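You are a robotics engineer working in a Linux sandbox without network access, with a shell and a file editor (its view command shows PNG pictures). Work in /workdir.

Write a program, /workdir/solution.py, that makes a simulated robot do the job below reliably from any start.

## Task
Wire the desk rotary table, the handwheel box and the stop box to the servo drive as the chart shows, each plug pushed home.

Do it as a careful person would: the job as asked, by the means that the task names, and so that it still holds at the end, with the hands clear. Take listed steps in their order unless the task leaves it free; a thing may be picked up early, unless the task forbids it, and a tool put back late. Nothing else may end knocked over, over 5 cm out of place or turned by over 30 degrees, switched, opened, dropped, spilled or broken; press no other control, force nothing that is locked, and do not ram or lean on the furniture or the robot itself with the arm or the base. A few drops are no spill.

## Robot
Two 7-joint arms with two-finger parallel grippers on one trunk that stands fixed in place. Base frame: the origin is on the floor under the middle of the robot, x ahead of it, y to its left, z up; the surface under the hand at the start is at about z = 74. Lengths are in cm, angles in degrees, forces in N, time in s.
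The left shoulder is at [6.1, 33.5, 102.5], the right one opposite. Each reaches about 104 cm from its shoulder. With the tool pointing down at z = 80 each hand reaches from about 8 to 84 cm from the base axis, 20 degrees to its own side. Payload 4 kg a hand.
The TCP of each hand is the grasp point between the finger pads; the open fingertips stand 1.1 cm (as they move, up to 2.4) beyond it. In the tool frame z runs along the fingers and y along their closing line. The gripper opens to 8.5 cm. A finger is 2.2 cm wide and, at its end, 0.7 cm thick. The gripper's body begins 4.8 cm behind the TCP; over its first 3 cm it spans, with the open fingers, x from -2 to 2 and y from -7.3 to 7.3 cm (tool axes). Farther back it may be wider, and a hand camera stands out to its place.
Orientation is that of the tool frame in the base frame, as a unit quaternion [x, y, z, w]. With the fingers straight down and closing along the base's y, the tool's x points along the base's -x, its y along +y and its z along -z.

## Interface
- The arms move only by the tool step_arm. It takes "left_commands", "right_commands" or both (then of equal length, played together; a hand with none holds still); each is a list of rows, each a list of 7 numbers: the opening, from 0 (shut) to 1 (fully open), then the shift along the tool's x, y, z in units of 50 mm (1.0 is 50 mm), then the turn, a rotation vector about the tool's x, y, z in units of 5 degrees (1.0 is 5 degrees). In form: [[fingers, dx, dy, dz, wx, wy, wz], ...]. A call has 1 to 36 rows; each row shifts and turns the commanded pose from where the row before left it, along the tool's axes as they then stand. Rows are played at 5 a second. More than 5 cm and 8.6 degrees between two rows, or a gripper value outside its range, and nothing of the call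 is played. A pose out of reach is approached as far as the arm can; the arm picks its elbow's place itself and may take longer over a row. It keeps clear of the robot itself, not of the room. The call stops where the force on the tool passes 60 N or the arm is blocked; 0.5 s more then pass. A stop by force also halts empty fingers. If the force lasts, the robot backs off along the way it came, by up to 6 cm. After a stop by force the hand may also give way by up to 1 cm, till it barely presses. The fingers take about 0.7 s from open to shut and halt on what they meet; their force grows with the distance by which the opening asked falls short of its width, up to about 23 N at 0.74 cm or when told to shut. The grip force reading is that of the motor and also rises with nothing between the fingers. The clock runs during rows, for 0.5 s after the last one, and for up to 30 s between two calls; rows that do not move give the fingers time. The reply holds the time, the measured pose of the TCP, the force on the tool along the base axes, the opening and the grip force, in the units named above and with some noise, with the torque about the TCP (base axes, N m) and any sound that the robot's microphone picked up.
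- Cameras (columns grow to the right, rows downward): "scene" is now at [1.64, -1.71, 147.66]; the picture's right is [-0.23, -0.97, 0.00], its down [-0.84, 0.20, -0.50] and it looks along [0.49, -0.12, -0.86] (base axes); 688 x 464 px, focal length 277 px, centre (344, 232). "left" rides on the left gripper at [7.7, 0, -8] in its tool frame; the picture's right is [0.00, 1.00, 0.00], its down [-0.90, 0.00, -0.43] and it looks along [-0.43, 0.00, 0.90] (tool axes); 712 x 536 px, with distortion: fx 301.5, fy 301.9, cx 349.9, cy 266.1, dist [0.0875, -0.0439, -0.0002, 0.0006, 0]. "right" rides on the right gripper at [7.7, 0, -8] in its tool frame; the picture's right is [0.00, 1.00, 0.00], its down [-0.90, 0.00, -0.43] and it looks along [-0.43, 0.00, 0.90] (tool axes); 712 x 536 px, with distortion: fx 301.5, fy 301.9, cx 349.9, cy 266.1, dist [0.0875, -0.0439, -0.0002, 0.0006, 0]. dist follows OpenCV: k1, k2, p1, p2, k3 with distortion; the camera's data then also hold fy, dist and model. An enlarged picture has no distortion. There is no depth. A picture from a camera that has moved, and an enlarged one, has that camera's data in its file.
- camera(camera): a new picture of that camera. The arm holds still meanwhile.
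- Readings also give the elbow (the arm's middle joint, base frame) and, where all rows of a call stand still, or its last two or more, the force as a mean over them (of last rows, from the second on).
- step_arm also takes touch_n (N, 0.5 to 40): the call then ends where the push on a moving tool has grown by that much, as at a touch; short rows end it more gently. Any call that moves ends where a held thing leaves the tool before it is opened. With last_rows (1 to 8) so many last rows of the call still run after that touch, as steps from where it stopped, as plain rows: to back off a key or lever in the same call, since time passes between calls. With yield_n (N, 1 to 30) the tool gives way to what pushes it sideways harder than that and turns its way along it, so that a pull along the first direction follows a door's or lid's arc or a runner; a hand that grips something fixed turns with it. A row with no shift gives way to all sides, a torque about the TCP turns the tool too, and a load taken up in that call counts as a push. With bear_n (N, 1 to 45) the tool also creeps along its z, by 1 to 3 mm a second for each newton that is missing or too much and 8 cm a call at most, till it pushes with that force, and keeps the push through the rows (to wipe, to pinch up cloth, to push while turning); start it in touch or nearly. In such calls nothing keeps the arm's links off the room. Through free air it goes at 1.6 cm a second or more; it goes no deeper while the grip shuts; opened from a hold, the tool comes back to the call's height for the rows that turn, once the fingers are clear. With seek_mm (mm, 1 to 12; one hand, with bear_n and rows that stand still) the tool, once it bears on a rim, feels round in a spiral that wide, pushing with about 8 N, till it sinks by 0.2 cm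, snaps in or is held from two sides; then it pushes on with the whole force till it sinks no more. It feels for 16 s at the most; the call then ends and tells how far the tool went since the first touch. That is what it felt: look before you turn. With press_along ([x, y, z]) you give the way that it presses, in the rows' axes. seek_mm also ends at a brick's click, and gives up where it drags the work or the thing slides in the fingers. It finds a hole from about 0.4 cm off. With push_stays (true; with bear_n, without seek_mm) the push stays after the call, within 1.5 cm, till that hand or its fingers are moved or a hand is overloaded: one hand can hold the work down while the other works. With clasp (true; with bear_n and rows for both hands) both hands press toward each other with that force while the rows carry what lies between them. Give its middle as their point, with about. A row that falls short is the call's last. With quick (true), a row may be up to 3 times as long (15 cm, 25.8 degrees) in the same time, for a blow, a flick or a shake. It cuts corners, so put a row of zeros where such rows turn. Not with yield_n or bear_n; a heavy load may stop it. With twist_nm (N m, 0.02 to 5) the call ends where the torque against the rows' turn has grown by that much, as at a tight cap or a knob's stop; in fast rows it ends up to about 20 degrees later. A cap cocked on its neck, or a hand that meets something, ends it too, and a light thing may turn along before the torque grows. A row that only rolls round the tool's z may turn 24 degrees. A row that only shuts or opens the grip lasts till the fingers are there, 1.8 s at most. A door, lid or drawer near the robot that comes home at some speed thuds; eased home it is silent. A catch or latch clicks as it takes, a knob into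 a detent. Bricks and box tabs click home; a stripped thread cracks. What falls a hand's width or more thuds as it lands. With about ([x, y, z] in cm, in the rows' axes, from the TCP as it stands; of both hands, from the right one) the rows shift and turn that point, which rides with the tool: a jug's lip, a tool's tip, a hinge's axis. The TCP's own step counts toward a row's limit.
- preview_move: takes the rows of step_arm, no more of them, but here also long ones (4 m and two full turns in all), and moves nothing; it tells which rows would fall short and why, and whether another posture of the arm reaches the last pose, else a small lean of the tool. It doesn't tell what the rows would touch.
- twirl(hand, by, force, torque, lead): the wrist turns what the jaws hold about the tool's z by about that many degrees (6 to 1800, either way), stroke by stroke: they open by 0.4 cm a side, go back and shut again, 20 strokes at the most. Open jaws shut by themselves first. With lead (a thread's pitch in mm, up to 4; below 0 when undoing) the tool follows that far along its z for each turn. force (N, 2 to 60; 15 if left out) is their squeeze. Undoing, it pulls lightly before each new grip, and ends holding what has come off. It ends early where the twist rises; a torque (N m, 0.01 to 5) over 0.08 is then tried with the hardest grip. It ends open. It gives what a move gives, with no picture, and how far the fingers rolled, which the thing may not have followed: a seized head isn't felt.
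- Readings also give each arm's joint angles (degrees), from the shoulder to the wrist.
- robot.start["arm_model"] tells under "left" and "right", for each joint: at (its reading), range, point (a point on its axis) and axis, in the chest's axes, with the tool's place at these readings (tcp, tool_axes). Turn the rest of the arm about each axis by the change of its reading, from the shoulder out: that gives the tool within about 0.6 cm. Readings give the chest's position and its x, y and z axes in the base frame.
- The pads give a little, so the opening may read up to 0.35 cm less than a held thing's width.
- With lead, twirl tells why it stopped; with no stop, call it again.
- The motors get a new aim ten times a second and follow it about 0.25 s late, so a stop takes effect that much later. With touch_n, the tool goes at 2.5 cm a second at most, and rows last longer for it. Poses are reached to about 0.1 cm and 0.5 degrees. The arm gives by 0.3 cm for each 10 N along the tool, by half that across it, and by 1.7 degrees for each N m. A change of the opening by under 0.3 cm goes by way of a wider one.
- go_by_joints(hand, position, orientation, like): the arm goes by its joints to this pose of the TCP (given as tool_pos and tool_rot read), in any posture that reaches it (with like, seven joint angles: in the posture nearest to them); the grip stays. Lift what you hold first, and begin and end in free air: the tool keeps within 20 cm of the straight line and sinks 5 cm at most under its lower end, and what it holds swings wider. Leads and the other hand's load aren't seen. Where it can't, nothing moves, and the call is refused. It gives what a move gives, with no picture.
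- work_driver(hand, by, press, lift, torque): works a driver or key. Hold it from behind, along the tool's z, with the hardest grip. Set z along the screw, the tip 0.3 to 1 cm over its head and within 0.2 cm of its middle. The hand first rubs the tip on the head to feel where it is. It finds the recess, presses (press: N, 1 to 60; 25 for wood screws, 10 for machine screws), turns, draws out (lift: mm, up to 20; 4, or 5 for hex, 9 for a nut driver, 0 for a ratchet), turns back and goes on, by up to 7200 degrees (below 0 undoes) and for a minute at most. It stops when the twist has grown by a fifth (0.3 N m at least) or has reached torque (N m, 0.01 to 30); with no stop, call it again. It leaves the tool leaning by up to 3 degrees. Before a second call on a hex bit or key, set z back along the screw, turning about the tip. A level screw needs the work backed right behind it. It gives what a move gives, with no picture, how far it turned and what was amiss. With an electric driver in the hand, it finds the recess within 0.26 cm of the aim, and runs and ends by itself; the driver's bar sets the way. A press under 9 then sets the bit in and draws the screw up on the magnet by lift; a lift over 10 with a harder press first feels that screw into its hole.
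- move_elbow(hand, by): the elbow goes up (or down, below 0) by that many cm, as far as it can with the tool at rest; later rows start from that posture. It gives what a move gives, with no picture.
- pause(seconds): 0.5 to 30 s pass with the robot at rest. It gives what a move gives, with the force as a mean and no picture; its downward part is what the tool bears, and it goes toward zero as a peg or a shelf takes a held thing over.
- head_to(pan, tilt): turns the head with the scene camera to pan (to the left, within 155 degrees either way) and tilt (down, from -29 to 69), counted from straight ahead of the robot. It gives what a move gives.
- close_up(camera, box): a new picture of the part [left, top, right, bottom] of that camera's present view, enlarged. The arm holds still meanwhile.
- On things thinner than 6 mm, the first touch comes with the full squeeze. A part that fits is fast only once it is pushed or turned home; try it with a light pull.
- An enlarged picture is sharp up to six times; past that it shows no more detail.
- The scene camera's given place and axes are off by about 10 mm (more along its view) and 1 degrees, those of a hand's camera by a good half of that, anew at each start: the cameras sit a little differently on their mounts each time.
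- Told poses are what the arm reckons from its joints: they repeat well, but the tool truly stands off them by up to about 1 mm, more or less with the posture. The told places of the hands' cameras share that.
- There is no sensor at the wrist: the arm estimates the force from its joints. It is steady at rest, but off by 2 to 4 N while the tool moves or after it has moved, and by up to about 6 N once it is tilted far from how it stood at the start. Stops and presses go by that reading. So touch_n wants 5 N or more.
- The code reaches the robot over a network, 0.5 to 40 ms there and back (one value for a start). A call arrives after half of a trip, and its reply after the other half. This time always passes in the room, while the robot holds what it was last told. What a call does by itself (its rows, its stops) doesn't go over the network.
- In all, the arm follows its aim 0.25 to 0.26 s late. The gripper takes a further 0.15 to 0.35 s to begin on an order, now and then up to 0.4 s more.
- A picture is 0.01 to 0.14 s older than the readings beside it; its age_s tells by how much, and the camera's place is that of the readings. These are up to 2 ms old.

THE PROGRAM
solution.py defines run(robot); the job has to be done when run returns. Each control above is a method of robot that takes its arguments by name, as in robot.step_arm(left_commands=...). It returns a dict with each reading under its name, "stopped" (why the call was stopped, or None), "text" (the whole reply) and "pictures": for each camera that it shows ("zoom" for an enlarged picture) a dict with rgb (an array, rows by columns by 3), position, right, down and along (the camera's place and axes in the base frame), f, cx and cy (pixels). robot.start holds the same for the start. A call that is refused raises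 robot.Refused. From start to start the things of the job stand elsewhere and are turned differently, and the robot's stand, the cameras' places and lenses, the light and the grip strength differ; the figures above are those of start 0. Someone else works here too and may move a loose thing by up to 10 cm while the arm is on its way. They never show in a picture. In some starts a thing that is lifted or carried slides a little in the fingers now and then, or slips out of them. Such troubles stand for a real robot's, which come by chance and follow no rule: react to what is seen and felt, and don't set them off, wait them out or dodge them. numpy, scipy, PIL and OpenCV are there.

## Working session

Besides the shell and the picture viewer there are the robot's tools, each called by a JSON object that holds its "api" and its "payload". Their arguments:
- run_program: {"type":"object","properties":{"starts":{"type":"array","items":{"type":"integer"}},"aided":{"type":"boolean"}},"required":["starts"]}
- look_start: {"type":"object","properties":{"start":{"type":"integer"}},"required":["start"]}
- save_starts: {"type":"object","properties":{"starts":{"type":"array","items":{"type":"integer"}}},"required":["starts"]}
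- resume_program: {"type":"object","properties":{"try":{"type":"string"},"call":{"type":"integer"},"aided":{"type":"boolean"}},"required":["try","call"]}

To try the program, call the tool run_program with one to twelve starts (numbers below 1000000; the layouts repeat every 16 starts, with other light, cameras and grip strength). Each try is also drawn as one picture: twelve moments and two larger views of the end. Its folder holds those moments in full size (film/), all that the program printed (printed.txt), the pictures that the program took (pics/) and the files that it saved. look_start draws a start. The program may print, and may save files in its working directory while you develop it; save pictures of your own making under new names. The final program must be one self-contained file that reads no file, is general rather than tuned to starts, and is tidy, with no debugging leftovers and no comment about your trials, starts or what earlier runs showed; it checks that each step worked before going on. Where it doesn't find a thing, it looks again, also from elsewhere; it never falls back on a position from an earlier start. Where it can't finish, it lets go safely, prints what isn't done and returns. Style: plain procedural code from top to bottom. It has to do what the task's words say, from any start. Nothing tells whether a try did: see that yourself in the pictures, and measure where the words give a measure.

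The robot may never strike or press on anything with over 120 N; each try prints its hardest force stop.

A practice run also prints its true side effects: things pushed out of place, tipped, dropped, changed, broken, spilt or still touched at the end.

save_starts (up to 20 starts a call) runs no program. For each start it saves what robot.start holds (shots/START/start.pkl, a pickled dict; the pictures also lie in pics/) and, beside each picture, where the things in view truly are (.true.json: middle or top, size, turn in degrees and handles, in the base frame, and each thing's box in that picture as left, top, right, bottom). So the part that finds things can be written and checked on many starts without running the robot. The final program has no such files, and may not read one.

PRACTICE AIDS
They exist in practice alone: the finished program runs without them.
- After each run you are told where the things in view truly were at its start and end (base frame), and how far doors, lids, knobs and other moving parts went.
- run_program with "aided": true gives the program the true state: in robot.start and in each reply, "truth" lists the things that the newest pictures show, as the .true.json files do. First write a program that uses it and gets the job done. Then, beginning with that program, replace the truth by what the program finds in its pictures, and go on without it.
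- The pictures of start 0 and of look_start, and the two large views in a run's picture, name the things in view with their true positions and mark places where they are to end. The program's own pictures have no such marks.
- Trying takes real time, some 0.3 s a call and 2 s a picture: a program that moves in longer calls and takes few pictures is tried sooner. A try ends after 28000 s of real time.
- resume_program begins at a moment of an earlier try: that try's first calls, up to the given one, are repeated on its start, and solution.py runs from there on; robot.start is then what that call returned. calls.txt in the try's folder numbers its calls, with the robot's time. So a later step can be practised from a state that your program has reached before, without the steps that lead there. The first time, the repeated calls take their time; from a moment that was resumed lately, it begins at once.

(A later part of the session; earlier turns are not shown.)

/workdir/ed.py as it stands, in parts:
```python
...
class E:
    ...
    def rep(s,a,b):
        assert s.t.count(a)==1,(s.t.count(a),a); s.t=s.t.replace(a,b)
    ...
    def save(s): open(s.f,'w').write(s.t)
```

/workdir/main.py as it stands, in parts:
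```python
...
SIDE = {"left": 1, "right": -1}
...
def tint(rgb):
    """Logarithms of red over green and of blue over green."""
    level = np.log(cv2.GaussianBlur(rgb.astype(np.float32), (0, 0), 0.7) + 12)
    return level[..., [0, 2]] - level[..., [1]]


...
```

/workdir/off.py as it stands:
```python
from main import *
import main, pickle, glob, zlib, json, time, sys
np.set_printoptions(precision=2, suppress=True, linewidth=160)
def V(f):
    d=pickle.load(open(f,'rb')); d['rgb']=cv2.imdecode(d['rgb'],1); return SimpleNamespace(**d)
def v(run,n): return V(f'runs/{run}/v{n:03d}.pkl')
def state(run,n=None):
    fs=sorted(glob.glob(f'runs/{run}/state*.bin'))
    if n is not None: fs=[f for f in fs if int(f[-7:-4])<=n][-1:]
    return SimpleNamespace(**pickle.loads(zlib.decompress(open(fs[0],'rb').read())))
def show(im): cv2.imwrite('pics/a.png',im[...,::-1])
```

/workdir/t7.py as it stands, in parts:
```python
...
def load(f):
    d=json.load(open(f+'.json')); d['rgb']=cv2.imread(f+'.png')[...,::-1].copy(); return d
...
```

```bash
cd /workdir && sed -n 860,1382p main.py
```

```text
                       for place in (start, end))
        swept = [place + body @ tool_axes(turned).T for place, turned in
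                 zip(np.linspace(first, last, 25), np.linspace(start_attitude, attitude, 25))]
        if clearance(job, np.vstack(swept)) > 0.6:
            break
    return [(start, start_attitude), (first, start_attitude), (last, attitude), (goal, attitude)]


def carry(job, holds, goals, height):
    """Lift what the hands hold, leaving the lead a little slack, and take it to the given poses.

    True if they arrived. A hand that has lost its hold is parked and struck from `holds`.
    """
    routes = {}
    for hand in holds:
        route = route_to(job, hand, *goals[hand], height)
        slack = -1.2 * heading(tool_attitude(job, hand)[0]) * (height > DRAW_HEIGHT)
        routes[hand] = [(place + slack, attitude) for place, attitude in route[:2]] + route[2:]
    arrived = move(job, routes, pace=2.5)
    strike_lost(job, holds)
    return arrived


def is_holding(job, hand, hold):
    return abs(job.now[hand + "_grip_width"] - hold.width) < 0.3


def strike_lost(job, holds):
    for hand in [hand for hand, hold in holds.items() if not is_holding(job, hand, hold)]:
        del holds[hand]
        let_go(job, [hand])
        park(job, [hand])


def look_at_bench(job, hand, place):
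    return plan_of_bench(job, [look(job, hand)], place + lattice((-9, 9), (-9, 9), 0))


def pick_up(job, grip):
    """Close in on the thing, looking twice on the way, and grip it. Gives the hold, or None."""
    hand, thing = grip.hand, grip.thing
    for height, tolerance in ((11, 6), (4.5, 1.2)):
        job.opening[hand] = grip.opening
        above = grip.position - height * tool_axes(grip.attitude)[:, 2]
        if not (move(job, {hand: route_to(job, hand, above, grip.attitude, 0)}) if height > CARRY_HEIGHT
                else move(job, {hand: [(above, grip.attitude)]}, pace=0.5, touch_n=12)):
            return None
        plan = look_at_bench(job, hand, thing.place)
        things = plan.plugs if thing.radius == PLUG_RADIUS else cable_bits(plan, thing.colour)
        things = [(np.linalg.norm(seen.place - thing.place), seen) for seen in things if seen.colour == thing.colour]
        moved, thing = min(things, key=lambda entry: entry[0], default=(np.inf, None))
        grip = choose_grip(job, plan, thing, [hand], grip.least_bite, 15) if moved < tolerance else None
        if grip is None:
            return None
    fingers = tool_axes(grip.attitude)[:, 2]
    if abs(grip.opening - job.opening[hand]) > 0.1:
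        set_fingers(job, hand, grip.opening)
    if not move(job, {hand: [(grip.position - 1.5 * fingers, grip.attitude)]}, pace=0.5, touch_n=12):
        return None
    slide(job, hand, 1.55 * fingers, 0.25, touch_n=7)
    if (grip.position - tool_pose(job, hand)[0]) @ fingers > thing.radius:
        return None
    width = set_fingers(job, hand, 0)
    if abs(width - 2 * thing.radius + 0.05) > 0.33:
        set_fingers(job, hand, grip.opening)
        return None
    position, axes = tool_pose(job, hand)
    place = axes.T @ (thing.place - (PLUG_RADIUS - thing.radius) * UP - position)
    slide(job, hand, 0.4 * UP, 1)
    return SimpleNamespace(colour=thing.colour, place=place * [1, 0, 1], dip=grip.attitude[2], width=width)


def take(job, grips):
    """Make all the grips and give each hand's hold; if one fails, let go again and give None."""
    holds = {}
    for grip in sorted(grips, key=lambda grip: -grip.cost):
        hold = pick_up(job, grip)
        if hold is None:
            job.failures.append((grip.hand, grip.thing.place))
            break
        holds[grip.hand] = hold
    if sum(is_holding(job, hand, hold) for hand, hold in holds.items()) == len(grips):
        return holds
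    let_go(job, holds)
    return None


def let_go(job, hands):
    if hands:
        job.opening.update({hand: min(job.now[hand + "_grip_width"] + 1, FULL_OPENING) for hand in hands})
        play(job, dict.fromkeys(hands, [STILL] * 2))


def bench_pose(hand, hold, place, yaw):
    """The hand's (position, attitude) with the held thing lying at a place on the bench."""
    poses = []
    for roll, pitch in itertools.product((0, -10, 10, -20, 20), (0, -10, 10, -20, 20)):
        attitude = (hand_yaw(hand, yaw), roll, np.clip(hold.dip, -20, 20) + pitch)
        position = place - tool_axes(attitude) @ hold.place
        cost = min(strain(hand, position, attitude), 100) + 0.3 * abs(roll) + 0.5 * abs(pitch)
        poses.append((cost, position, attitude))
    return min(poses, key=lambda pose: pose[0])[1:]


def lay_down(job, holds, places, height=CARRY_HEIGHT):
    """Carry what each hand holds to its (place, yaw) on the bench and let go of it there."""
    poses = {hand: bench_pose(hand, hold, *places[hand]) for hand, hold in holds.items()}
    goals = {hand: (position + 1.2 * UP, attitude) for hand, (position, attitude) in poses.items()}
    if not carry(job, holds, goals, height) and 0 < len(holds) < len(goals):
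        carry(job, holds, goals, DRAW_HEIGHT)
    for hand in holds:
        slide(job, hand, (poses[hand][0][2] + 0.1 - tool_pose(job, hand)[0][2]) * UP, 0.35, touch_n=7)
    let_go(job, holds)


def put_away(job):
    """Set down whatever the hands hold, where they are, and take them clear."""
    shut = [hand for hand in SIDE if job.opening[hand] == 0]
    for hand in shut:
        slide(job, hand, (FINGERTIP + 0.3 - to_row(job, tool_pose(job, hand)[0])[2]) * UP, 0.35, touch_n=7)
    let_go(job, shut)
    park(job, SIDE)


# ---------------------------------------------------------------- plugging in

def socket_pose(job, hand, hold, place):
    """The hand's (position, attitude) with the held plug home in a socket, or None if there is none."""
    options = []
    for roll in range(-40, 41, 5):
        attitude = (job.row_yaw, roll, hold.dip)
        axes = tool_axes(attitude)
        position = place - PLUG_SHOULDER * heading(job.row_yaw) - axes @ hold.place
        cost = strain(hand, position + 1.5 * heading(job.row_yaw), attitude) + 0.2 * abs(roll)
        room = clearance(job, position + hand_points(hold.width) @ axes.T)
        if np.isfinite(cost) and room > -0.35:
            options.append((cost + 50 * max(0, -0.1 - room), position, attitude))
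    return min(options, key=lambda option: option[0])[1:] if options else None


def sight_socket(job, view, socket):
    """The socket's place as this picture shows it between the fingers."""
    step = 0.025
    points = front_sheet(job, socket.place, 1.6, -1.6, 1.6, step)
    ring, _ = roundness(resample(view, points)[0], step)
    near = np.where(np.linalg.norm(points - socket.place, axis=2) < 0.35, ring, 0)
    if near.max() < 0.3:
        return socket.place
    return peak_point(ring, points, *np.unravel_index(near.argmax(), near.shape))


def short_of(job, hand, home):
    return (home - tool_pose(job, hand)[0]) @ heading(job.row_yaw)


def has_snapped(job):
    return "snap" in job.heard and "pop" not in job.heard.split("snap")[-1]


def push_home(job, hand, home):
    """Feel for the hole if the pin rests on its rim, then push; True once the plug has snapped home."""
    inward = heading(job.row_yaw)
    along = [float(value) for value in tool_pose(job, hand)[1].T @ inward]
    for reach in (4, 7):
        if short_of(job, hand, home) > PIN_LENGTH - 0.35 and not has_snapped(job):
            play(job, {hand: [STILL] * 3}, bear_n=12, seek_mm=reach, press_along=along)
    for force in (18, 26):
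        short = short_of(job, hand, home)
        if short < PIN_LENGTH - 0.25 and not has_snapped(job):
            if slide(job, hand, (max(short, 0) + ARM_GIVE * force) * inward, 0.25, touch_n=force):
                slide(job, hand, -0.9 * ARM_GIVE * force * inward, 0.5)
    return has_snapped(job)


def plug_in(job, hand, hold, socket):
    """Aim the held plug at its socket by sight, push it home and let go; True if that worked."""
    inward = heading(job.row_yaw)
    home, attitude = socket_pose(job, hand, hold, socket.place)
    for _ in range(4):
        if not move(job, {hand: [(home - AIM_DISTANCE * inward, attitude)]}, pace=1.5, settle=1):
            return False
        position, axes = tool_pose(job, hand)
        view = look(job, hand, position + lattice((-9, 3), (-2, 2), (1, 2.5)) @ axes.T)
        hold = measure_hold(job, hand, view, hold) if is_holding(job, hand, hold) else None
        pose = hold and socket_pose(job, hand, hold, socket.place)
        if pose is None:
            return False
        home, attitude = pose[0] + sight_socket(job, view, socket) - socket.place, pose[1]
        if not move(job, {hand: [(home - (PIN_LENGTH + 0.7) * inward, attitude)]}, pace=1):
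            return False
        job.heard = ""
        slide(job, hand, (short_of(job, hand, home) + 0.3) * inward, 0.15, touch_n=8)
        early = short_of(job, hand, home) - PIN_LENGTH
        if early > 0.15:
            # The plug lies farther along the camera's line of sight than was thought.
            hold.place += early * (hold.place - CAMERA_MOUNT) / (CAMERA_MOUNT - hold.place)[0]
        elif push_home(job, hand, home):
            socket.filled = True
            leave_plug(job, hand)
            return True
        slide(job, hand, (short_of(job, hand, home) - 2.2) * inward, 0.4)
    return False


def leave_plug(job, hand):
    set_fingers(job, hand, 2.8)
    slide(job, hand, 1.5 * UP - 0.6 * heading(job.row_yaw), 2)
    park(job, [hand])


def bring_to_sockets(job, holds, sockets):
    """Carry the plugs to their sockets, the second one out of the first hand's way.

    True if those that are still held arrived.
    """
    poses = {hand: socket_pose(job, hand, holds[hand], socket.place) for hand, socket in sockets.items()}
    if not all(poses.values()):
        return False
    goals = {hand: (home - AIM_DISTANCE * heading(job.row_yaw) + UP, attitude)
             for hand, (home, attitude) in poses.items()}
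    if len(goals) == 2:
        (first, _), (second, _) = goals.values()
        second += (second - first) * max(0, HANDS_APART / np.linalg.norm(second - first) - 1)
    if carry(job, holds, goals, CARRY_HEIGHT):
        return True
    # A bent lead springs toward the bench's edge when one end gets away; plugged in, it cannot fall.
    is_bent = any(abs(tool_attitude(job, hand)[0] - job.row_yaw) < 55 for hand in holds)
    return len(holds) < len(goals) and is_bent and carry(job, holds, goals, CARRY_HEIGHT)


def wire_lead(job, plan, grips, sockets):
    """Take the plugs of one lead to their sockets together, then plug in one after the other."""
    holds = take(job, grips)
    sockets = {grip.hand: socket for grip, socket in zip(grips, sockets)}
    if holds and bring_to_sockets(job, holds, sockets):
        for hand, socket in sockets.items():
            if hand in holds and plug_in(job, hand, holds[hand], socket):
                del holds[hand]
            strike_lost(job, holds)
            if len(holds) == 2:
                aside = [AIM_DISTANCE + 4, SIDE[hand] * HANDS_APART / 2, 4] @ row_axes(job)
                move(job, {hand: [(socket.place + aside, tool_attitude(job, hand))]}, pace=2)
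    if holds:
        places = {grip.hand: (grip.thing.place, grip.thing.yaw) for grip in grips}
        for hand, anchor in itertools.product(holds, anchors(job, grips[0].thing.colour)):
            side = np.sign(to_row(job, sockets[hand].place)[1] - to_row(job, anchor)[1])
            wish = anchor + [11, 30 * side, 0] @ row_axes(job)
            places[hand] = bare_spot(job, plan, holds[hand].colour, wish), job.row_yaw + 65 * side
        lay_down(job, holds, places)
    park(job, SIDE)
    for socket in sockets.values():
        check_socket(job, socket)


def move_lead(job, grips, places, height):
    holds = take(job, grips)
    if holds:
        lay_down(job, holds, {grip.hand: place for grip, place in zip(grips, places)}, height)


# ---------------------------------------------------------------- deciding what comes next

def lead_layout(job, plan, colour):
    """A lead's sockets and loose plugs; the inner plug is the one for the drive."""
    drive, device = sorted((s for s in job.sockets if s.colour == colour), key=lambda s: not s.on_drive)
    drive_at, device_at = to_row(job, [drive.place, device.place])[:, 1]
    side = np.sign(device_at - drive_at)
    plugs = sorted((plug for plug in plan.plugs if plug.colour == colour),
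                   key=lambda plug: side * to_row(job, plug.place)[1])
    bits = [bit for bit in cable_bits(plan, colour) if to_row(job, bit.place)[0] < job.bench_depth - 1]
    course = to_row(job, [thing.place for thing in bits + plugs] or [device.place])
    lead = SimpleNamespace(colour=colour, drive=drive, device=device, drive_at=drive_at, device_at=device_at,
                           side=side, bits=bits, course=course, loose=not anchors(job, colour),
                           done=drive.filled and device.filled, rank=job.chart_order.index(colour),
                           inner=None, outer=None)
    if len(plugs) == 2:
        lead.inner, lead.outer = plugs
    elif plugs:
        is_outer = drive.filled or (lead.loose and side * (course[-1, 1] - course[:, 1].mean()) > 0)
        lead.inner, lead.outer = (None, plugs[0]) if is_outer else (plugs[0], None)
    return lead


def overreach(lead, mark):
    """How far a lead reaches past a place along the row, away from its own side."""
    return (lead.side * (mark - lead.course[:, 1])).max()


def hindrance(lead, other):
    """How much another lead speaks against beginning to wire this one now."""
    if other.side != lead.side:
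        out_of_order = 250 * (other.rank < lead.rank and not other.done)
        if other.loose:
            return out_of_order + 40 * (overreach(other, lead.drive_at) > -3)
        return out_of_order + 150 * (overreach(lead, other.drive_at) > 3)
    if other.done:
        return 0
    is_narrower = lead.side * (other.device_at - lead.device_at) < 0
    return 90 if is_narrower else 60 * ((lead.side * (other.course[:, 1] - lead.device_at)).max() < 6)


def free_lane(job, plan, lead):
    """(Place, yaw) for the inner and the outer plug with the lead straight on its own side of the bench."""
    room = room_for(plan, lead.colour)
    others = np.reshape([plug.place for plug in plan.plugs if plug.colour != lead.colour], (-1, 3))
    depths = np.linspace(9, job.bench_depth - EDGE_MARGIN, 11)
    lanes = []
    for inner_out, outer_out, shift in itertools.product(depths, depths, (-1.5, 0, 2, 4)):
        run = np.sqrt((LEAD_SPAN - 0.5) ** 2 - (outer_out - inner_out) ** 2)
        inner, outer = from_row(job, [[inner_out, lead.drive_at + lead.side * shift, PLUG_RADIUS],
                                      [outer_out, lead.drive_at + lead.side * (shift + run), PLUG_RADIUS]])
        yaw = yaw_of(outer - inner)
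        gaps = cells_at(plan, room, np.linspace(inner, outer, 45))
        apart = distance_to_rod(others, (inner + outer) / 2, heading(yaw), LEAD_SPAN / 2)
        cost = (5 * np.maximum(0, PLUG_ROOM - gaps[[0, -1]]).sum() + 2 * np.maximum(0, 2 - gaps).sum()
                + 6 * np.maximum(0, PLUG_ROOM - apart).sum() + abs(shift) - 0.1 * inner_out + 0.05 * outer_out)
        lanes.append((cost, (inner, yaw + 180), (outer, yaw)))
    return min(lanes, key=lambda lane: lane[0])[1:]


def drawn_place(job, plan, lead):
    """(Place, yaw) to which the outer plug has to be drawn for the inner one to end before its socket."""
    out = np.clip(to_row(job, lead.outer.place)[0], 11, job.bench_depth - EDGE_MARGIN)
    wish = from_row(job, [out, lead.drive_at + lead.side * (LEAD_SPAN - 0.5), PLUG_RADIUS])
    return bare_spot(job, plan, lead.colour, wish), job.row_yaw + 90 * lead.side


def free_plug(job, plan, lead, plug):
    """Bring out a plug that cannot be seen or gripped well, by whatever part of its lead is to be had."""
    others = [other for other in (lead.inner, lead.outer) if other is not None and other is not plug]
    fixed = anchors(job, lead.colour)
    job.cost_limit += 4
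    if not lead.bits:
        return
    known = (fixed + [thing.place for thing in others + lead.bits])[0]
    end = plug.place if plug else max(lead.bits, key=lambda bit: np.linalg.norm(bit.place - known)).place
    options = []
    for thing in lead.bits + others + [plug] * (plug is not None):
        apart = np.linalg.norm(thing.place - end)
        if thing is plug or (apart > 4 and all(np.linalg.norm(thing.place - anchor) > 15 for anchor in fixed)):
            grip = choose_grip(job, plan, thing, SIDE)
            if grip:
                options.append((grip.cost + 1.5 * apart + 10 * (thing is not plug), apart, grip))
    if options:
        _, apart, grip = min(options, key=lambda option: option[0])
        start = grip.thing.place
        pull = (start - end) / max(apart, 1) * np.clip(apart - 6, 0, 7)
        goal = to_row(job, start + bare_spot(job, plan, lead.colour, end + pull) - end)
        goal = np.clip(goal, [8, -52, 0], [job.bench_depth - EDGE_MARGIN, 52, grip.thing.radius])
        move_lead(job, [grip], [(from_row(job, goal), grip.attitude[0])], 4)


def usual_hold(colour):
    return SimpleNamespace(colour=colour, place=np.array([PINCH, 0, FINGERTIP - PLUG_RADIUS]), dip=0,
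                           width=2 * PLUG_RADIUS)


def firm_grip(job, plan, plug, socket, hands):
    """A grip that is deep enough to push with, by a hand that reaches the socket; or None."""
    hands = [hand for hand in hands if socket_pose(job, hand, usual_hold(socket.colour), socket.place)]
    return plug and choose_grip(job, plan, plug, hands, least_bite=0.3)


def steps_for(job, plan, leads, lead):
    """What could be done with this lead now, as (cost, kind, function, arguments)."""
    others = [other for other in leads if other is not lead]
    uppers = [other for other in others if lies_on(plan, other.colour, lead.colour)]
    covered = sum(other.loose for other in uppers)
    against = 80 * covered + lead.loose * sum(hindrance(lead, other) for other in others)
    lies_well = overreach(lead, lead.drive_at) < 3 and not any(
        other.loose and lies_on(plan, lead.colour, other.colour) for other in others)
    steps = []
    for plug, socket in ((lead.inner, lead.drive), (lead.outer, lead.device)):
        if not socket.filled:
            grip = firm_grip(job, plan, plug, socket, SIDE)
            if grip:
                steps.append((against + grip.cost + 130 * lead.loose, "wire", wire_lead, (plan, [grip], [socket])))
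            else:
                lies_well = False
            steps.append((against + 150 if grip else 65 + 0.2 * against, "free", free_plug, (plan, lead, plug)))
    if lead.inner and lead.outer and np.linalg.norm(lead.inner.place - lead.outer.place) > HANDS_APART + 4:
        hands = sorted(SIDE, key=lambda hand: lead.side * SIDE[hand])
        ends = list(zip(hands, (lead.inner, lead.outer), (lead.drive, lead.device)))
        grips = [firm_grip(job, plan, plug, socket, [hand]) for hand, plug, socket in ends]
        if all(grips):
            steps.append((against + sum(grip.cost for grip in grips), "wire", wire_lead,
                          (plan, grips, [lead.drive, lead.device])))
        grips = [choose_grip(job, plan, plug, [hand]) for hand, plug, _ in ends]
        if all(grips):
            steps.append((20 + 80 * len(uppers) + (against + 70) * lies_well + sum(grip.cost for grip in grips) / 2,
                          "move", move_lead, (grips, free_lane(job, plan, lead), CARRY_HEIGHT)))
    if lead.loose and lead.outer and overreach(lead, lead.drive_at) > 6:
        grip = choose_grip(job, plan, lead.outer, SIDE)
        if grip:
            steps.append((45 + 10 * covered + grip.cost / 2, "draw", move_lead,
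                          ([grip], [drawn_place(job, plan, lead)], DRAW_HEIGHT)))
    return steps


def next_step(job, plan):
    """The best step as (cost, (colour, kind), function, arguments), or None; one tried before costs more."""
    leads = [lead_layout(job, plan, colour) for colour in COLOURS]
    leads = [lead for lead in leads if lead.bits or lead.inner or lead.outer]
    steps = [(cost + 25 * job.tried.count((lead.colour, kind)), (lead.colour, kind), function, arguments)
             for lead in leads for cost, kind, function, arguments in steps_for(job, plan, leads, lead)]
    return min(steps, key=lambda step: step[0], default=None)


def do_next_step(job):
    """Look at the bench and take the best step; False if no lead that is still needed can be found."""
    unwind_arms(job)
    step = next_step(job, survey(job))
    if step is None:
        return False
    _, name, function, arguments = step
    job.tried.append(name)
    function(job, *arguments)
    park(job, SIDE)
    return True


# ---------------------------------------------------------------- checking the plugs

def seat_gap(job, camera, socket):
    """How far from home this camera sees the plug in a socket; infinite if it sees none there."""
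    inward = heading(job.row_yaw)

    def pose_of(shift):
        return socket.place + [shift[0] + PLUG_SHOULDER, shift[1], 0] @ row_axes(job), inward

    view = look(job, camera, socket.place + lattice((-3, 7), (-4, 4), 0) @ row_axes(job))
    (gap, aside), share = fit_plug(view, socket.colour, pose_of, [(0, 0), (0.4, 0), (0.8, 0)], (0.15, 0.1))
    along = np.linspace((-2.3, -0.8), (-1.8, 0.6), 7).T
    boot, body = np.median(resample(view, pose_of((gap, aside))[0] + along[..., None] * inward)[0].max(2), 1)
    return gap if share > 0.6 and boot < 0.6 * body and abs(gap) < 1.3 and abs(aside) < 0.5 else np.inf


def check_socket(job, socket):
    """See whether a socket has its plug, from nearer if in doubt, and push home one that stands out."""
    gap = seat_gap(job, "scene", socket)
    if (gap < SEATED_GAP) if socket.filled else np.isinf(gap):
        return
    was_filled, socket.filled = socket.filled, False
    poses = {hand: socket_pose(job, hand, usual_hold(socket.colour), socket.place) for hand in SIDE}
    hand = max(SIDE, key=lambda hand: (poses[hand] is not None, SIDE[hand] * socket.place[1]))
    home, attitude = poses[hand]
    job.opening[hand] = 2.8
    above = home - 4.5 * tool_axes(attitude)[:, 2] - heading(job.row_yaw)
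    if move(job, {hand: route_to(job, hand, above, attitude, CARRY_HEIGHT)}, settle=1):
        gap = seat_gap(job, hand, socket)
        socket.filled = gap < SEATED_GAP
        if SEATED_GAP <= gap < np.inf and move(job, {hand: [(home - gap * heading(job.row_yaw), attitude)]}, pace=1):
            set_fingers(job, hand, 0)
            job.heard = ""
            socket.filled = push_home(job, hand, home) or seat_gap(job, hand, socket) < 1.5 * SEATED_GAP
            leave_plug(job, hand)
    else:
        socket.filled = was_filled
    park(job, [hand])


# ---------------------------------------------------------------- the job

def look_around(job, search):
    """Try a search with the head camera from several attitudes; True if one of them worked."""
    for pan, tilt in ((0, 55), (12, 50), (-12, 50), (0, 42)):
        job.now = job.robot.head_to(pan=pan, tilt=tilt)
        look(job, "scene")
        if search(job):
            return True
    return False


def learn_wiring(job):
    return calibrate_head(job) and any(read_chart(job, half_width) for half_width in (32, 42, 55))


def wire_up(job):
    """Do the whole job; gives what is not done, or None."""
    park(job, SIDE)
    unwind_arms(job)
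    if not look_around(job, find_drive):
        return "the servo drive was not found, so nothing is wired"
    if not find_sockets(job):
        return "the sockets were not all found, so nothing is wired"
    if not look_around(job, learn_wiring):
        return "the chart could not be matched with the sockets, so nothing is wired"
    for _ in range(MOST_STEPS):
        try:
            if not do_next_step(job):
                break
            if all(socket.filled for socket in job.sockets):
                for socket in job.sockets:
                    check_socket(job, socket)
        except Exception as error:  # whatever it was, the hands must not keep their load
            print(f"A step was broken off: {error!r}")
            put_away(job)
        if all(socket.filled for socket in job.sockets):
            return None
    return "no plug is home in " + ", ".join(
        f"the {'drive' if socket.on_drive else 'device'} socket of the {socket.colour} lead"
        for socket in job.sockets if not socket.filled)


def new_job(robot):
    job = SimpleNamespace(
        robot=robot, now=robot.start, heard="", opening=dict.fromkeys(SIDE, FULL_OPENING),
        camera_error={camera: np.zeros(6) for camera in ("scene", *SIDE)}, whole_view={}, mount_axes={},
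        row_origin=BENCH_HEIGHT * UP, row_yaw=0.0, bench_depth=None, bench_tint=None, sockets=[],
        chart_order=[], tried=[], failures=[], cost_limit=40)
    for hand in SIDE:
        job.whole_view[hand] = as_view(job, hand, robot.start["pictures"][hand])
        job.mount_axes[hand] = tool_pose(job, hand)[1].T @ job.whole_view[hand].axes
    return job


def run(robot):
    job = new_job(robot)
    try:
        undone = wire_up(job)
    except robot.Refused as error:
        undone = f"the wiring, since the robot refused a call ({error})"
    print(f"Not done: {undone}." if undone else "All plugs are home.")
```

```bash
cd /workdir && cat > expo.py <<'E'
import pickle,glob,numpy as np,sys
np.set_printoptions(precision=2,suppress=True,linewidth=170)
for f in sorted(glob.glob('shots/*/start.pkl'),key=lambda f:int(f.split('/')[1])):
    n=int(f.split('/')[1])
    if n%16: continue
    s=pickle.load(open(f,'rb'))
    out=[]
    for c in ('scene','left','right'):
        r=s['pictures'][c]['rgb']; m=r.max(-1)
        mean=r.reshape(-1,3).mean(0)
        out.append(f"{c} p50 {np.percentile(m,50):3.0f} p90 {np.percentile(m,90):3.0f} p99.8 {np.percentile(m,99.8):3.0f} r/g {mean[0]/mean[1]:.2f} b/g {mean[2]/mean[1]:.2f}")
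    print(f"{n:6d}",' | '.join(out))
E
python3 expo.py
```

```text
     0 scene p50 158 p90 223 p99.8 255 r/g 1.05 b/g 0.86 | left p50 153 p90 233 p99.8 255 r/g 1.02 b/g 0.82 | right p50 159 p90 232 p99.8 255 r/g 0.99 b/g 0.84
  1600 scene p50 164 p90 249 p99.8 255 r/g 1.06 b/g 0.83 | left p50 172 p90 232 p99.8 255 r/g 0.91 b/g 0.91 | right p50 192 p90 236 p99.8 255 r/g 0.98 b/g 0.88
  3200 scene p50 154 p90 203 p99.8 255 r/g 0.93 b/g 0.91 | left p50 159 p90 196 p99.8 236 r/g 0.92 b/g 0.86 | right p50 152 p90 194 p99.8 236 r/g 0.98 b/g 0.87
  4800 scene p50 152 p90 216 p99.8 255 r/g 1.02 b/g 0.85 | left p50 146 p90 201 p99.8 234 r/g 0.96 b/g 0.83 | right p50 173 p90 226 p99.8 255 r/g 1.00 b/g 0.83
  6400 scene p50 158 p90 211 p99.8 255 r/g 1.02 b/g 0.87 | left p50 176 p90 232 p99.8 255 r/g 0.93 b/g 0.87 | right p50 148 p90 207 p99.8 250 r/g 0.97 b/g 0.89
  8000 scene p50 149 p90 206 p99.8 255 r/g 1.03 b/g 0.87 | left p50 152 p90 204 p99.8 255 r/g 0.93 b/g 0.86 | right p50 141 p90 174 p99.8 241 r/g 0.98 b/g 0.88
  9600 scene p50 164 p90 233 p99.8 255 r/g 1.03 b/g 0.87 | left p50 140 p90 195 p99.8 249 r/g 0.96 b/g 0.84 | right p50 162 p90 214 p99.8 255 r/g 1.01 b/g 0.86
 11200 scene p50 174 p90 227 p99.8 255 r/g 1.05 b/g 0.85 | left p50 177 p90 235 p99.8 255 r/g 0.88 b/g 0.90 | right p50 189 p90 237 p99.8 255 r/g 1.03 b/g 0.84
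 12800 scene p50 162 p90 236 p99.8 255 r/g 1.07 b/g 0.83 | left p50 141 p90 196 p99.8 225 r/g 0.97 b/g 0.83 | right p50 144 p90 216 p99.8 255 r/g 1.03 b/g 0.82
 14400 scene p50 161 p90 221 p99.8 255 r/g 1.03 b/g 0.86 | left p50 152 p90 219 p99.8 241 r/g 0.95 b/g 0.87 | right p50 178 p90 217 p99.8 255 r/g 0.98 b/g 0.87
 16000 scene p50 172 p90 237 p99.8 255 r/g 1.02 b/g 0.80 | left p50 178 p90 239 p99.8 255 r/g 0.91 b/g 0.86 | right p50 197 p90 248 p99.8 255 r/g 1.01 b/g 0.85
 17600 scene p50 142 p90 200 p99.8 255 r/g 1.02 b/g 0.83 | left p50 153 p90 191 p99.8 255 r/g 0.94 b/g 0.83 | right p50 143 p90 199 p99.8 255 r/g 0.98 b/g 0.84
 19200 scene p50 142 p90 187 p99.8 255 r/g 1.05 b/g 0.88 | left p50 151 p90 184 p99.8 245 r/g 0.90 b/g 0.88 | right p50 143 p90 187 p99.8 246 r/g 1.00 b/g 0.89
 20800 scene p50 154 p90 221 p99.8 255 r/g 1.02 b/g 0.85 | left p50 178 p90 206 p99.8 255 r/g 0.92 b/g 0.84 | right p50 163 p90 211 p99.8 251 r/g 0.99 b/g 0.85
 22400 scene p50 159 p90 217 p99.8 255 r/g 1.03 b/g 0.85 | left p50 191 p90 215 p99.8 255 r/g 0.86 b/g 0.87 | right p50 196 p90 248 p99.8 255 r/g 1.03 b/g 0.84
 24000 scene p50 130 p90 180 p99.8 238 r/g 1.00 b/g 0.90 | left p50 144 p90 192 p99.8 255 r/g 0.92 b/g 0.88 | right p50 150 p90 200 p99.8 255 r/g 0.95 b/g 0.89
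 25600 scene p50 155 p90 222 p99.8 255 r/g 1.05 b/g 0.88 | left p50 176 p90 239 p99.8 255 r/g 0.94 b/g 0.91 | right p50 151 p90 203 p99.8 254 r/g 0.97 b/g 0.89
 27200 scene p50 162 p90 221 p99.8 255 r/g 0.97 b/g 0.89 | left p50 167 p90 229 p99.8 255 r/g 0.93 b/g 0.90 | right p50 161 p90 240 p99.8 255 r/g 0.96 b/g 0.90
 28800 scene p50 155 p90 214 p99.8 255 r/g 1.04 b/g 0.83 | left p50 160 p90 219 p99.8 255 r/g 0.97 b/g 0.83 | right p50 141 p90 216 p99.8 251 r/g 0.99 b/g 0.84
 30400 scene p50 144 p90 199 p99.8 237 r/g 1.03 b/g 0.86 | left p50 176 p90 229 p99.8 255 r/g 0.92 b/g 0.85 | right p50 181 p90 234 p99.8 255 r/g 0.92 b/g 0.89
208000 scene p50 161 p90 214 p99.8 255 r/g 1.06 b/g 0.80 | left p50  83 p90 115 p99.8 131 r/g 0.97 b/g 0.77 | right p50 159 p90 222 p99.8 248 r/g 0.98 b/g 0.86
```

```bash
cd /workdir && cat > expo.py <<'E'
import pickle,glob,numpy as np,sys,cv2
rows=[]
for f in sorted(glob.glob('shots/*/start.pkl'),key=lambda f:int(f.split('/')[1])):
    n=int(f.split('/')[1])
    s=pickle.load(open(f,'rb'))
    for c in ('scene','left','right'):
        r=s['pictures'][c]['rgb']; m=r.max(-1)
        mean=r.reshape(-1,3).mean(0)
        g=r.mean(2).astype(np.float32)
        noise=np.median(np.abs(g-cv2.medianBlur(g,3)))
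        noise=np.median(np.abs(cv2.Laplacian(g,-1)))
        rows.append((n,c,np.percentile(m,50),np.percentile(m,90),np.percentile(m,99.8),(m>250).mean(),mean[0]/mean[1],mean[2]/mean[1],noise))
print(len(rows))
fmt=lambda r:"%7d %5s p50 %3.0f p90 %3.0f p99.8 %3.0f sat %.2f r/g %.2f b/g %.2f noise %.1f"%r
for k,name in ((2,'p50'),(8,'noise')):
    rows.sort(key=lambda r:r[k]); print(name)
    for r in rows[:5]+rows[-5:]: print(fmt(r))
E
python3 expo.py
```

```text
108
p50
 208000  left p50  83 p90 115 p99.8 131 sat 0.00 r/g 0.97 b/g 0.77 noise 2.0
  24000 scene p50 130 p90 180 p99.8 238 sat 0.00 r/g 1.00 b/g 0.90 noise 4.7
      7 scene p50 131 p90 194 p99.8 255 sat 0.00 r/g 1.04 b/g 0.87 noise 5.3
      6  left p50 134 p90 184 p99.8 230 sat 0.00 r/g 0.93 b/g 0.86 noise 3.0
      6 scene p50 136 p90 169 p99.8 243 sat 0.00 r/g 1.01 b/g 0.86 noise 3.3
  22400 right p50 196 p90 248 p99.8 255 sat 0.10 r/g 1.03 b/g 0.84 noise 4.3
  16000 right p50 197 p90 248 p99.8 255 sat 0.10 r/g 1.01 b/g 0.85 noise 4.7
     15  left p50 200 p90 250 p99.8 255 sat 0.10 r/g 0.97 b/g 0.81 noise 2.0
     11 right p50 201 p90 254 p99.8 255 sat 0.12 r/g 1.00 b/g 0.86 noise 3.3
     11  left p50 218 p90 255 p99.8 255 sat 0.21 r/g 0.97 b/g 0.87 noise 4.3
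noise
     12  left p50 158 p90 220 p99.8 252 sat 0.00 r/g 0.98 b/g 0.87 noise 1.7
  30400  left p50 176 p90 229 p99.8 255 sat 0.03 r/g 0.92 b/g 0.85 noise 1.7
      4  left p50 179 p90 216 p99.8 255 sat 0.04 r/g 0.96 b/g 0.82 noise 1.7
  14400  left p50 152 p90 219 p99.8 241 sat 0.00 r/g 0.95 b/g 0.87 noise 1.7
  20800  left p50 178 p90 206 p99.8 255 sat 0.01 r/g 0.92 b/g 0.84 noise 1.7
      2  left p50 156 p90 241 p99.8 255 sat 0.06 r/g 1.02 b/g 0.85 noise 5.3
      2 right p50 162 p90 213 p99.8 255 sat 0.01 r/g 0.98 b/g 0.87 noise 5.3
   3200 scene p50 154 p90 203 p99.8 255 sat 0.01 r/g 0.93 b/g 0.91 noise 5.3
      9 right p50 180 p90 226 p99.8 255 sat 0.05 r/g 0.98 b/g 0.86 noise 5.7
     12 scene p50 149 p90 213 p99.8 255 sat 0.01 r/g 1.00 b/g 0.94 noise 6.7
```

{"api": "save_starts", "payload": {"starts": [40001,40018,40035,40052,40069,40086,40103,40120,40137,40154,40171,40188,40205,40222,40239,40256,40273,40290,40307,40324]}}

```text
shots/40001: start.pkl, pics/000_scene.true.json, pics/000_right.true.json, pics/000_left.true.json
shots/40018: start.pkl, pics/000_scene.true.json, pics/000_right.true.json, pics/000_left.true.json
shots/40035: start.pkl, pics/000_scene.true.json, pics/000_right.true.json, pics/000_left.true.json
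shots/40052: start.pkl, pics/000_scene.true.json, pics/000_right.true.json, pics/000_left.true.json
shots/40069: start.pkl, pics/000_scene.true.json, pics/000_right.true.json, pics/000_left.true.json
shots/40086: start.pkl, pics/000_scene.true.json, pics/000_right.true.json, pics/000_left.true.json
shots/40103: start.pkl, pics/000_scene.true.json, pics/000_right.true.json, pics/000_left.true.json
shots/40120: start.pkl, pics/000_scene.true.json, pics/000_right.true.json, pics/000_left.true.json
shots/40137: start.pkl, pics/000_scene.true.json, pics/000_right.true.json, pics/000_left.true.json
shots/40154: start.pkl, pics/000_scene.true.json, pics/000_right.true.json, pics/000_left.true.json
shots/40171: start.pkl, pics/000_scene.true.json, pics/000_right.true.json, pics/000_left.true.json
shots/40188: start.pkl, pics/000_scene.true.json, pics/000_right.true.json, pics/000_left.true.json
shots/40205: start.pkl, pics/000_scene.true.json, pics/000_right.true.json, pics/000_left.true.json
shots/40222: start.pkl, pics/000_scene.true.json, pics/000_right.true.json, pics/000_left.true.json
shots/40239: start.pkl, pics/000_scene.true.json, pics/000_right.true.json, pics/000_left.true.json
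shots/40256: start.pkl, pics/000_scene.true.json, pics/000_right.true.json, pics/000_left.true.json
shots/40273: start.pkl, pics/000_scene.true.json, pics/000_right.true.json, pics/000_left.true.json
shots/40290: start.pkl, pics/000_scene.true.json, pics/000_right.true.json, pics/000_left.true.json
shots/40307: start.pkl, pics/000_scene.true.json, pics/000_right.true.json, pics/000_left.true.json
shots/40324: start.pkl, pics/000_scene.true.json, pics/000_right.true.json, pics/000_left.true.json
```

```bash
cd /workdir && python3 expo.py | head -12; python3 - <<'E'
import pickle,cv2,numpy as np
ims=[]
for n in (208000,1600):
    s=pickle.load(open(f'shots/{n}/start.pkl','rb'))
    ims.append(np.hstack([cv2.resize(s['pictures'][c]['rgb'],(480,360)) for c in ('scene','left','right')]))
cv2.imwrite('pics/a.png',np.vstack(ims)[...,::-1])
E
```

```text
168
p50
 208000  left p50  83 p90 115 p99.8 131 sat 0.00 r/g 0.97 b/g 0.77 noise 2.0
  40001 scene p50 116 p90 167 p99.8 209 sat 0.00 r/g 1.08 b/g 0.77 noise 4.7
  40171 right p50 128 p90 198 p99.8 246 sat 0.00 r/g 0.98 b/g 0.85 noise 2.3
  24000 scene p50 130 p90 180 p99.8 238 sat 0.00 r/g 1.00 b/g 0.90 noise 4.7
      7 scene p50 131 p90 194 p99.8 255 sat 0.00 r/g 1.04 b/g 0.87 noise 5.3
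  40188  left p50 198 p90 255 p99.8 255 sat 0.16 r/g 0.96 b/g 0.83 noise 3.7
     15  left p50 200 p90 250 p99.8 255 sat 0.10 r/g 0.97 b/g 0.81 noise 2.0
     11 right p50 201 p90 254 p99.8 255 sat 0.12 r/g 1.00 b/g 0.86 noise 3.3
  40018  left p50 209 p90 254 p99.8 255 sat 0.11 r/g 0.94 b/g 0.87 noise 1.7
     11  left p50 218 p90 255 p99.8 255 sat 0.21 r/g 0.97 b/g 0.87 noise 4.3
```

View /workdir/pics/a.png

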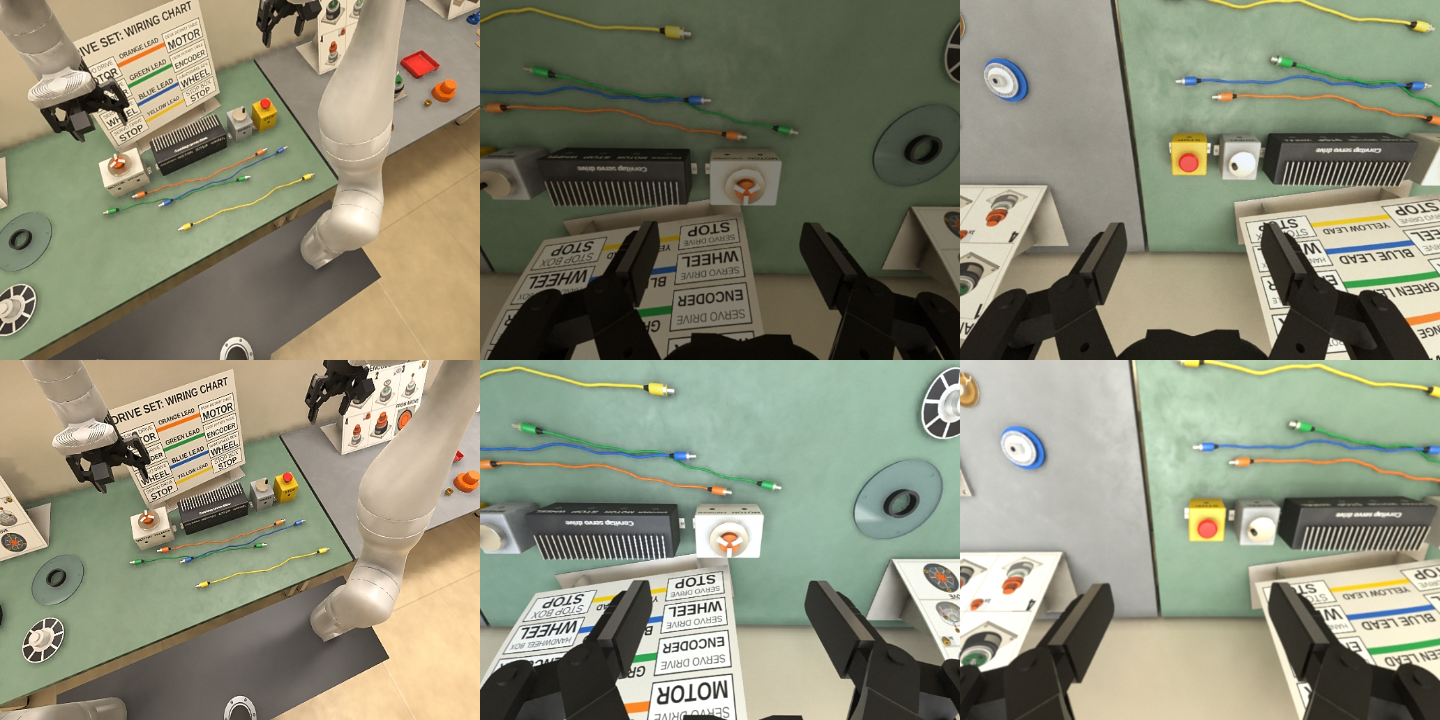

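```bash
cd /workdir; python3 - <<'E'
from off import *
for run in ['021_start208000']+[r.split('/')[1] for r in sorted(glob.glob('runs/014_*'))[:2]]:
    print(run)
    res={}
    for f in sorted(glob.glob(f'runs/{run}/v*.pkl')):
        w=V(f); m=w.rgb.max(-1); t=tint(w.rgb)
        g=(t[...,0]<-0.08)&(t[...,0]>-0.35)&(t[...,1]<0)&(t[...,1]>-0.4)
        if g.mean()>0.1: res.setdefault((w.camera,w.dist is not None),[]).append(int(np.percentile(m[g],70)))
    for k in sorted(res): print('  ',k,res[k][:26])
E
```

```text
021_start208000
   ('left', False) [69, 70, 76]
   ('left', True) [83, 93, 93, 91, 85, 90, 87, 90, 91, 85, 92, 83, 82, 93, 95, 97, 93, 90, 104]
   ('right', False) [169]
   ('right', True) [205, 185, 185, 202, 181, 200, 195, 202, 201, 206, 198, 204, 212, 206, 201]
   ('scene', False) [169, 166, 171, 151, 172, 161, 172, 161, 172, 161, 172, 162, 172, 162, 169, 173, 171, 162, 173, 172, 162, 173]
014_start26
   ('left', False) [145, 163, 149, 144]
   ('left', True) [181, 185, 163, 180, 166, 178, 160, 163, 181, 191, 180, 175, 160, 168, 164, 174, 173, 168, 174, 172, 176, 158, 160]
   ('right', False) [168, 161, 165, 153]
   ('right', True) [184, 176, 165, 184, 196, 216, 192, 185, 188, 191, 181, 179, 190, 188, 185, 194, 192, 190, 181, 186, 186]
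   ('scene', False) [170, 165, 172, 149, 167, 164, 167, 164, 167, 164, 166, 164, 166, 164, 166, 164, 163, 165, 167, 164, 163, 166, 167, 164, 161, 162]
014_start34
   ('left', False) [119, 119, 107, 106]
   ('left', True) [147, 139, 130, 150, 136, 146, 140, 162, 159, 137, 142, 140, 152, 152, 149, 142, 154, 142, 150]
   ('right', False) [139, 141, 134, 139]
   ('right', True) [176, 160, 155, 180, 166, 165, 177, 175, 186, 155, 160, 164, 177, 185, 174, 194, 180, 176, 173]
   ('scene', False) [182, 178, 182, 149, 176, 170, 177, 170, 177, 169, 176, 168, 173, 174, 176, 169, 170, 173, 176, 169, 167, 163, 176, 168, 166, 157]
```

```bash
cd /workdir && cmp main.py main_v7.py && cat ed.py && python3 - <<'E'
from ed import E
e=E()
e.rep('''def as_view(job, camera, picture):''','''def exposure_gain(picture):
    """The factor that brings a dim camera's pictures to a usual brightness without overexposing them."""
    middle, top = np.maximum(np.percentile(picture["rgb"].max(2), (50, 99.8)), 1)
    return max(1.0, min(165 / middle, 250 / top))


def as_view(job, camera, picture):''')
e.rep('''    return SimpleNamespace(camera=camera, rgb=picture["rgb"], origin=origin, axes=axes,
''','''    rgb = cv2.convertScaleAbs(picture["rgb"], alpha=job.gain[camera])
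    return SimpleNamespace(camera=camera, rgb=rgb, origin=origin, axes=axes,
''')
e.rep('''        camera_error={camera: np.zeros(6) for camera in ("scene", *SIDE)}, whole_view={}, mount_axes={},
''','''        gain={camera: exposure_gain(robot.start["pictures"][camera]) for camera in CAMERAS},
        camera_error={camera: np.zeros(6) for camera in CAMERAS}, whole_view={}, mount_axes={},
''')
e.rep('''UP = np.array([0.0, 0.0, 1.0])
''','''CAMERAS = ("scene", *SIDE)
UP = np.array([0.0, 0.0, 1.0])
''')
e.save()
E
diff main.py main_v7.py; cat dbg.py; grep -n "measure_hold\|fit_plug" runs/021_start208000/log.txt | head -40
```

```text
import re
class E:
    def __init__(s,f='main.py'): s.f=f; s.t=open(f).read()
    def rep(s,a,b):
        assert s.t.count(a)==1,(s.t.count(a),a); s.t=s.t.replace(a,b)
    def fn(s,name,new):
        m=re.search(r'^def '+name+r'\(.*?(?=^\n\n(?:def |# ---)|\Z)',s.t,re.S|re.M); assert m,name
        s.t=s.t[:m.start()]+(new.strip('\n')+'\n' if new else '')+s.t[m.end()+(0 if new else 2):]
    def save(s): open(s.f,'w').write(s.t)
24d23
< CAMERAS = ("scene", *SIDE)
196,201d194
< def exposure_gain(picture):
<     """The factor that brings a dim camera's pictures to a usual brightness without overexposing them."""
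<     middle, top = np.maximum(np.percentile(picture["rgb"].max(2), (50, 99.8)), 1)
<     return max(1.0, min(165 / middle, 250 / top))
< 
< 
209,210c202
<     rgb = cv2.convertScaleAbs(picture["rgb"], alpha=job.gain[camera])
<     return SimpleNamespace(camera=camera, rgb=rgb, origin=origin, axes=axes,
---
>     return SimpleNamespace(camera=camera, rgb=picture["rgb"], origin=origin, axes=axes,
1375,1376c1367
<         gain={camera: exposure_gain(robot.start["pictures"][camera]) for camera in CAMERAS},
<         camera_error={camera: np.zeros(6) for camera in CAMERAS}, whole_view={}, mount_axes={},
---
>         camera_error={camera: np.zeros(6) for camera in ("scene", *SIDE)}, whole_view={}, mount_axes={},


# ======== development wrapper
import pickle as _pk, time as _tm, base64 as _b64, zlib as _zl
np.set_printoptions(precision=2, suppress=True, linewidth=160)
_G = globals(); _LOG = open('log.txt', 'w'); _ST = {'n': 0, 'truth': None, 'pic': 0, 'step': 0}
def _f(v):
    if isinstance(v, SimpleNamespace): return '{' + ' '.join(f'{k}={_f(x)}' for k, x in vars(v).items() if k not in ('label', 'radius')) + '}'
    if isinstance(v, (float, np.floating)): return f'{v:.2f}'
    if isinstance(v, (tuple, list, np.ndarray)): return '[' + ' '.join(_f(x) for x in v) + ']'
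    return str(v)
def _p(*a): _LOG.write(' '.join(_f(x) for x in a) + '\n'); _LOG.flush()
def _wrap(name, after, before=None):
    if name not in _G: return
    fn = _G[name]
    def w(*a, **k):
        if before: before(*a, **k)
        r = fn(*a, **k)
        if after: after(r, *a, **k)
        return r
    _G[name] = w
class _Robot:
    def __init__(s, r): s.r = r; s.start = r.start; s.Refused = r.Refused
    def __getattr__(s, n):
        def f(**k):
            sl = _ST.pop('slip', None) if n == 'step_arm' else None
            if sl:
                cut = max(2, int(sl[1] * len(k[sl[0] + '_commands'])))
                s.r.step_arm(**{a: b[:cut] for a, b in k.items()})
                s.r.step_arm(**{sl[0] + '_commands': [[0.25, 0, 0, 0, 0, 0, 0]] * 2}); _ST['n'] += 2
                k = {sl[0] + '_commands': [[0, 0, 0, 0, 0, 0, 0]] * 2}
            r = getattr(s.r, n)(**k); _ST['n'] += 1
            if sl: r['stopped'] = 'stopped at row 0: SLIP %s %.2f' % sl
            if r.get('pictures'): _ST['truth'] = r.get('truth')
            if n == 'step_arm':
              for h in [h for h in SIDE if h + '_commands' in k]:
                _p('    .', _ST['n'], r['clock'], h[0], r[h + '_tool_pos'], 'F', r[h + '_force'], 'w', r[h + '_grip_width'], {a: b for a, b in k.items() if 'comm' not in a and a != 'press_along'} or '', (r['stopped'] or '').split(';')[0][11:80], ('HEARD ' + str(r['heard'])) if 'heard' in r else '')
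            if n == 'go_by_joints': _p('    . HEARD unwind')
            return r
        return f
def _state(job): return {k: v for k, v in vars(job).items() if k not in ('robot', 'now')}
def _tp(colour): return [(t['centre'], t['tilt']) for t in _ST['truth'] or [] if t['name'] == colour + ' plug']
def _look(r, job, camera, points=None):
    _ST['pic'] += 1
    d = dict(vars(r)); d['error'] = r.error.copy(); d['rgb'] = cv2.imencode('.png', r.rgb)[1]; d['truth'] = _ST['truth']; d['now'] = {k: v for k, v in job.now.items() if k not in ('pictures', 'text', 'truth')}
    _pk.dump(d, open(f"v{_ST['n']:03d}.pkl", 'wb'))
def _draw(job, plan, name):
    im = plan.rgb.copy()
    for p in plan.plugs:
        c = (p.place - plan.points[0, 0])[:2] / CELL; e = c + heading(p.yaw)[:2] * 40
        cv2.line(im, (int(c[1]), int(c[0])), (int(e[1]), int(e[0])), (255, 0, 255), 1)
    cv2.imwrite(name, im[::-1, ::-1, ::-1])
def _step(job):
    _ST['step'] += 1; _p('STEP', _ST['step'], 'call', _ST['n'], 'cpu', _tm.process_time())
    s = _state(job); s['whole_view'] = {c: SimpleNamespace(**{**vars(v), 'rgb': np.zeros_like(v.rgb)}) for c, v in job.whole_view.items()}
    open(f"state{_ST['n']:03d}.bin", 'wb').write(_zl.compress(_pk.dumps(s)))
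    if _ST['step'] > _MAXSTEP: raise KeyboardInterrupt
_wrap('look', _look)
_wrap('do_next_step', None, _step)
_wrap('survey', lambda r, job: (_draw(job, r, f"plan{_ST['step']:02d}.png"), _p('  survey', *[f'{p.colour[0]}({p.place[0]:.1f},{p.place[1]:.1f},{p.yaw:.0f})' for p in r.plugs])))
_wrap('look_at_bench', lambda r, job, hand, place: _p('   local', _ST['n'], [p for p in r.plugs if np.linalg.norm(p.place - place) < 3], [t for c in COLOURS for t in _tp(c) if np.linalg.norm(t[0] - place) < 3]))
_wrap('find_drive', lambda r, job: _p('drive', r, job.row_origin, job.row_yaw, job.bench_depth, job.bench_tint))
_wrap('adjust', lambda r, job, g: _p('adjust', [len(x) for x in g], r[1], job.row_origin, job.row_yaw, job.camera_error['left'], job.camera_error['right']))
_wrap('calibrate_head', lambda r, job: _p('head', job.camera_error['scene']))
_wrap('read_chart', lambda r, job, w: _p('chart', r, *[f'{(s.colour or "?")[0]}{s.place[1]:.2f}' for s in job.sockets]))
_wrap('pick_up', lambda r, job, g: _p('  picked', r), lambda job, g: _p('  pick', g))
_wrap('lay_down', None, lambda job, holds, places, *a: [_p('  lay', *places[h]) for h in holds])
_wrap('free_plug', None, lambda job, plan, lead, plug: _p('  SHIFT', lead.colour, plug))
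def _mh(r, job, hand, view, hold):
    p, R = tool_pose(job, hand)
    _p('  hold', _ST['n'], r, 'true', [(R.T @ (c - p), t) for c, t in _tp(hold.colour) if np.linalg.norm(c - p) < 5])
_wrap('measure_hold', _mh)
_wrap('sight_socket', lambda r, job, v, s: _p('   sight', r - s.place))
_wrap('push_home', lambda r, job, hand, home, *a: _p('  push', r, 'end-aim', tool_pose(job, hand)[0] - home))
_wrap('plug_in', lambda r, *a: _p('  plugged', r))
_wrap('seat_gap', lambda r, job, c, s: _p('  gap', _ST['n'], s.colour, r, c))
_wrap('next_step', lambda r, job, plan: r and _p('  next', r[1][1], r[1][0], r[0]))
_wrap('fit_plug', lambda r, *a: len(r[0]) == 3 and _p('   fit', *r))
_wrap('put_away', None, lambda job: _p('  HEARD EXC', __import__('traceback').format_exc()))
def _slip(job, holds, goals, height):
    g = _ST.setdefault('rng', np.random.default_rng(int(1e3 * abs(job.camera_error['left'].sum()))))
    if g.random() < _PSLIP and _ST.setdefault('slips', 0) < 3:
        _ST['slips'] += 1; _ST['slip'] = (str(g.choice(list(holds))), g.uniform(0.1, 1))
_wrap('carry', None, _slip)
_run = run
def run(robot):
    robot = _Robot(robot)
    if _STATE:
        job = SimpleNamespace(**_pk.loads(_zl.decompress(_b64.b64decode(_STATE)))); job.robot = robot; job.now = robot.pause(seconds=0.5)
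        _ST['n'] += _CALL
        _G['new_job'] = lambda r: job
        for n in ('look_around', 'find_sockets'): _G[n] = lambda *a: True
    try: _run(robot)
    except KeyboardInterrupt: print('cut')
```

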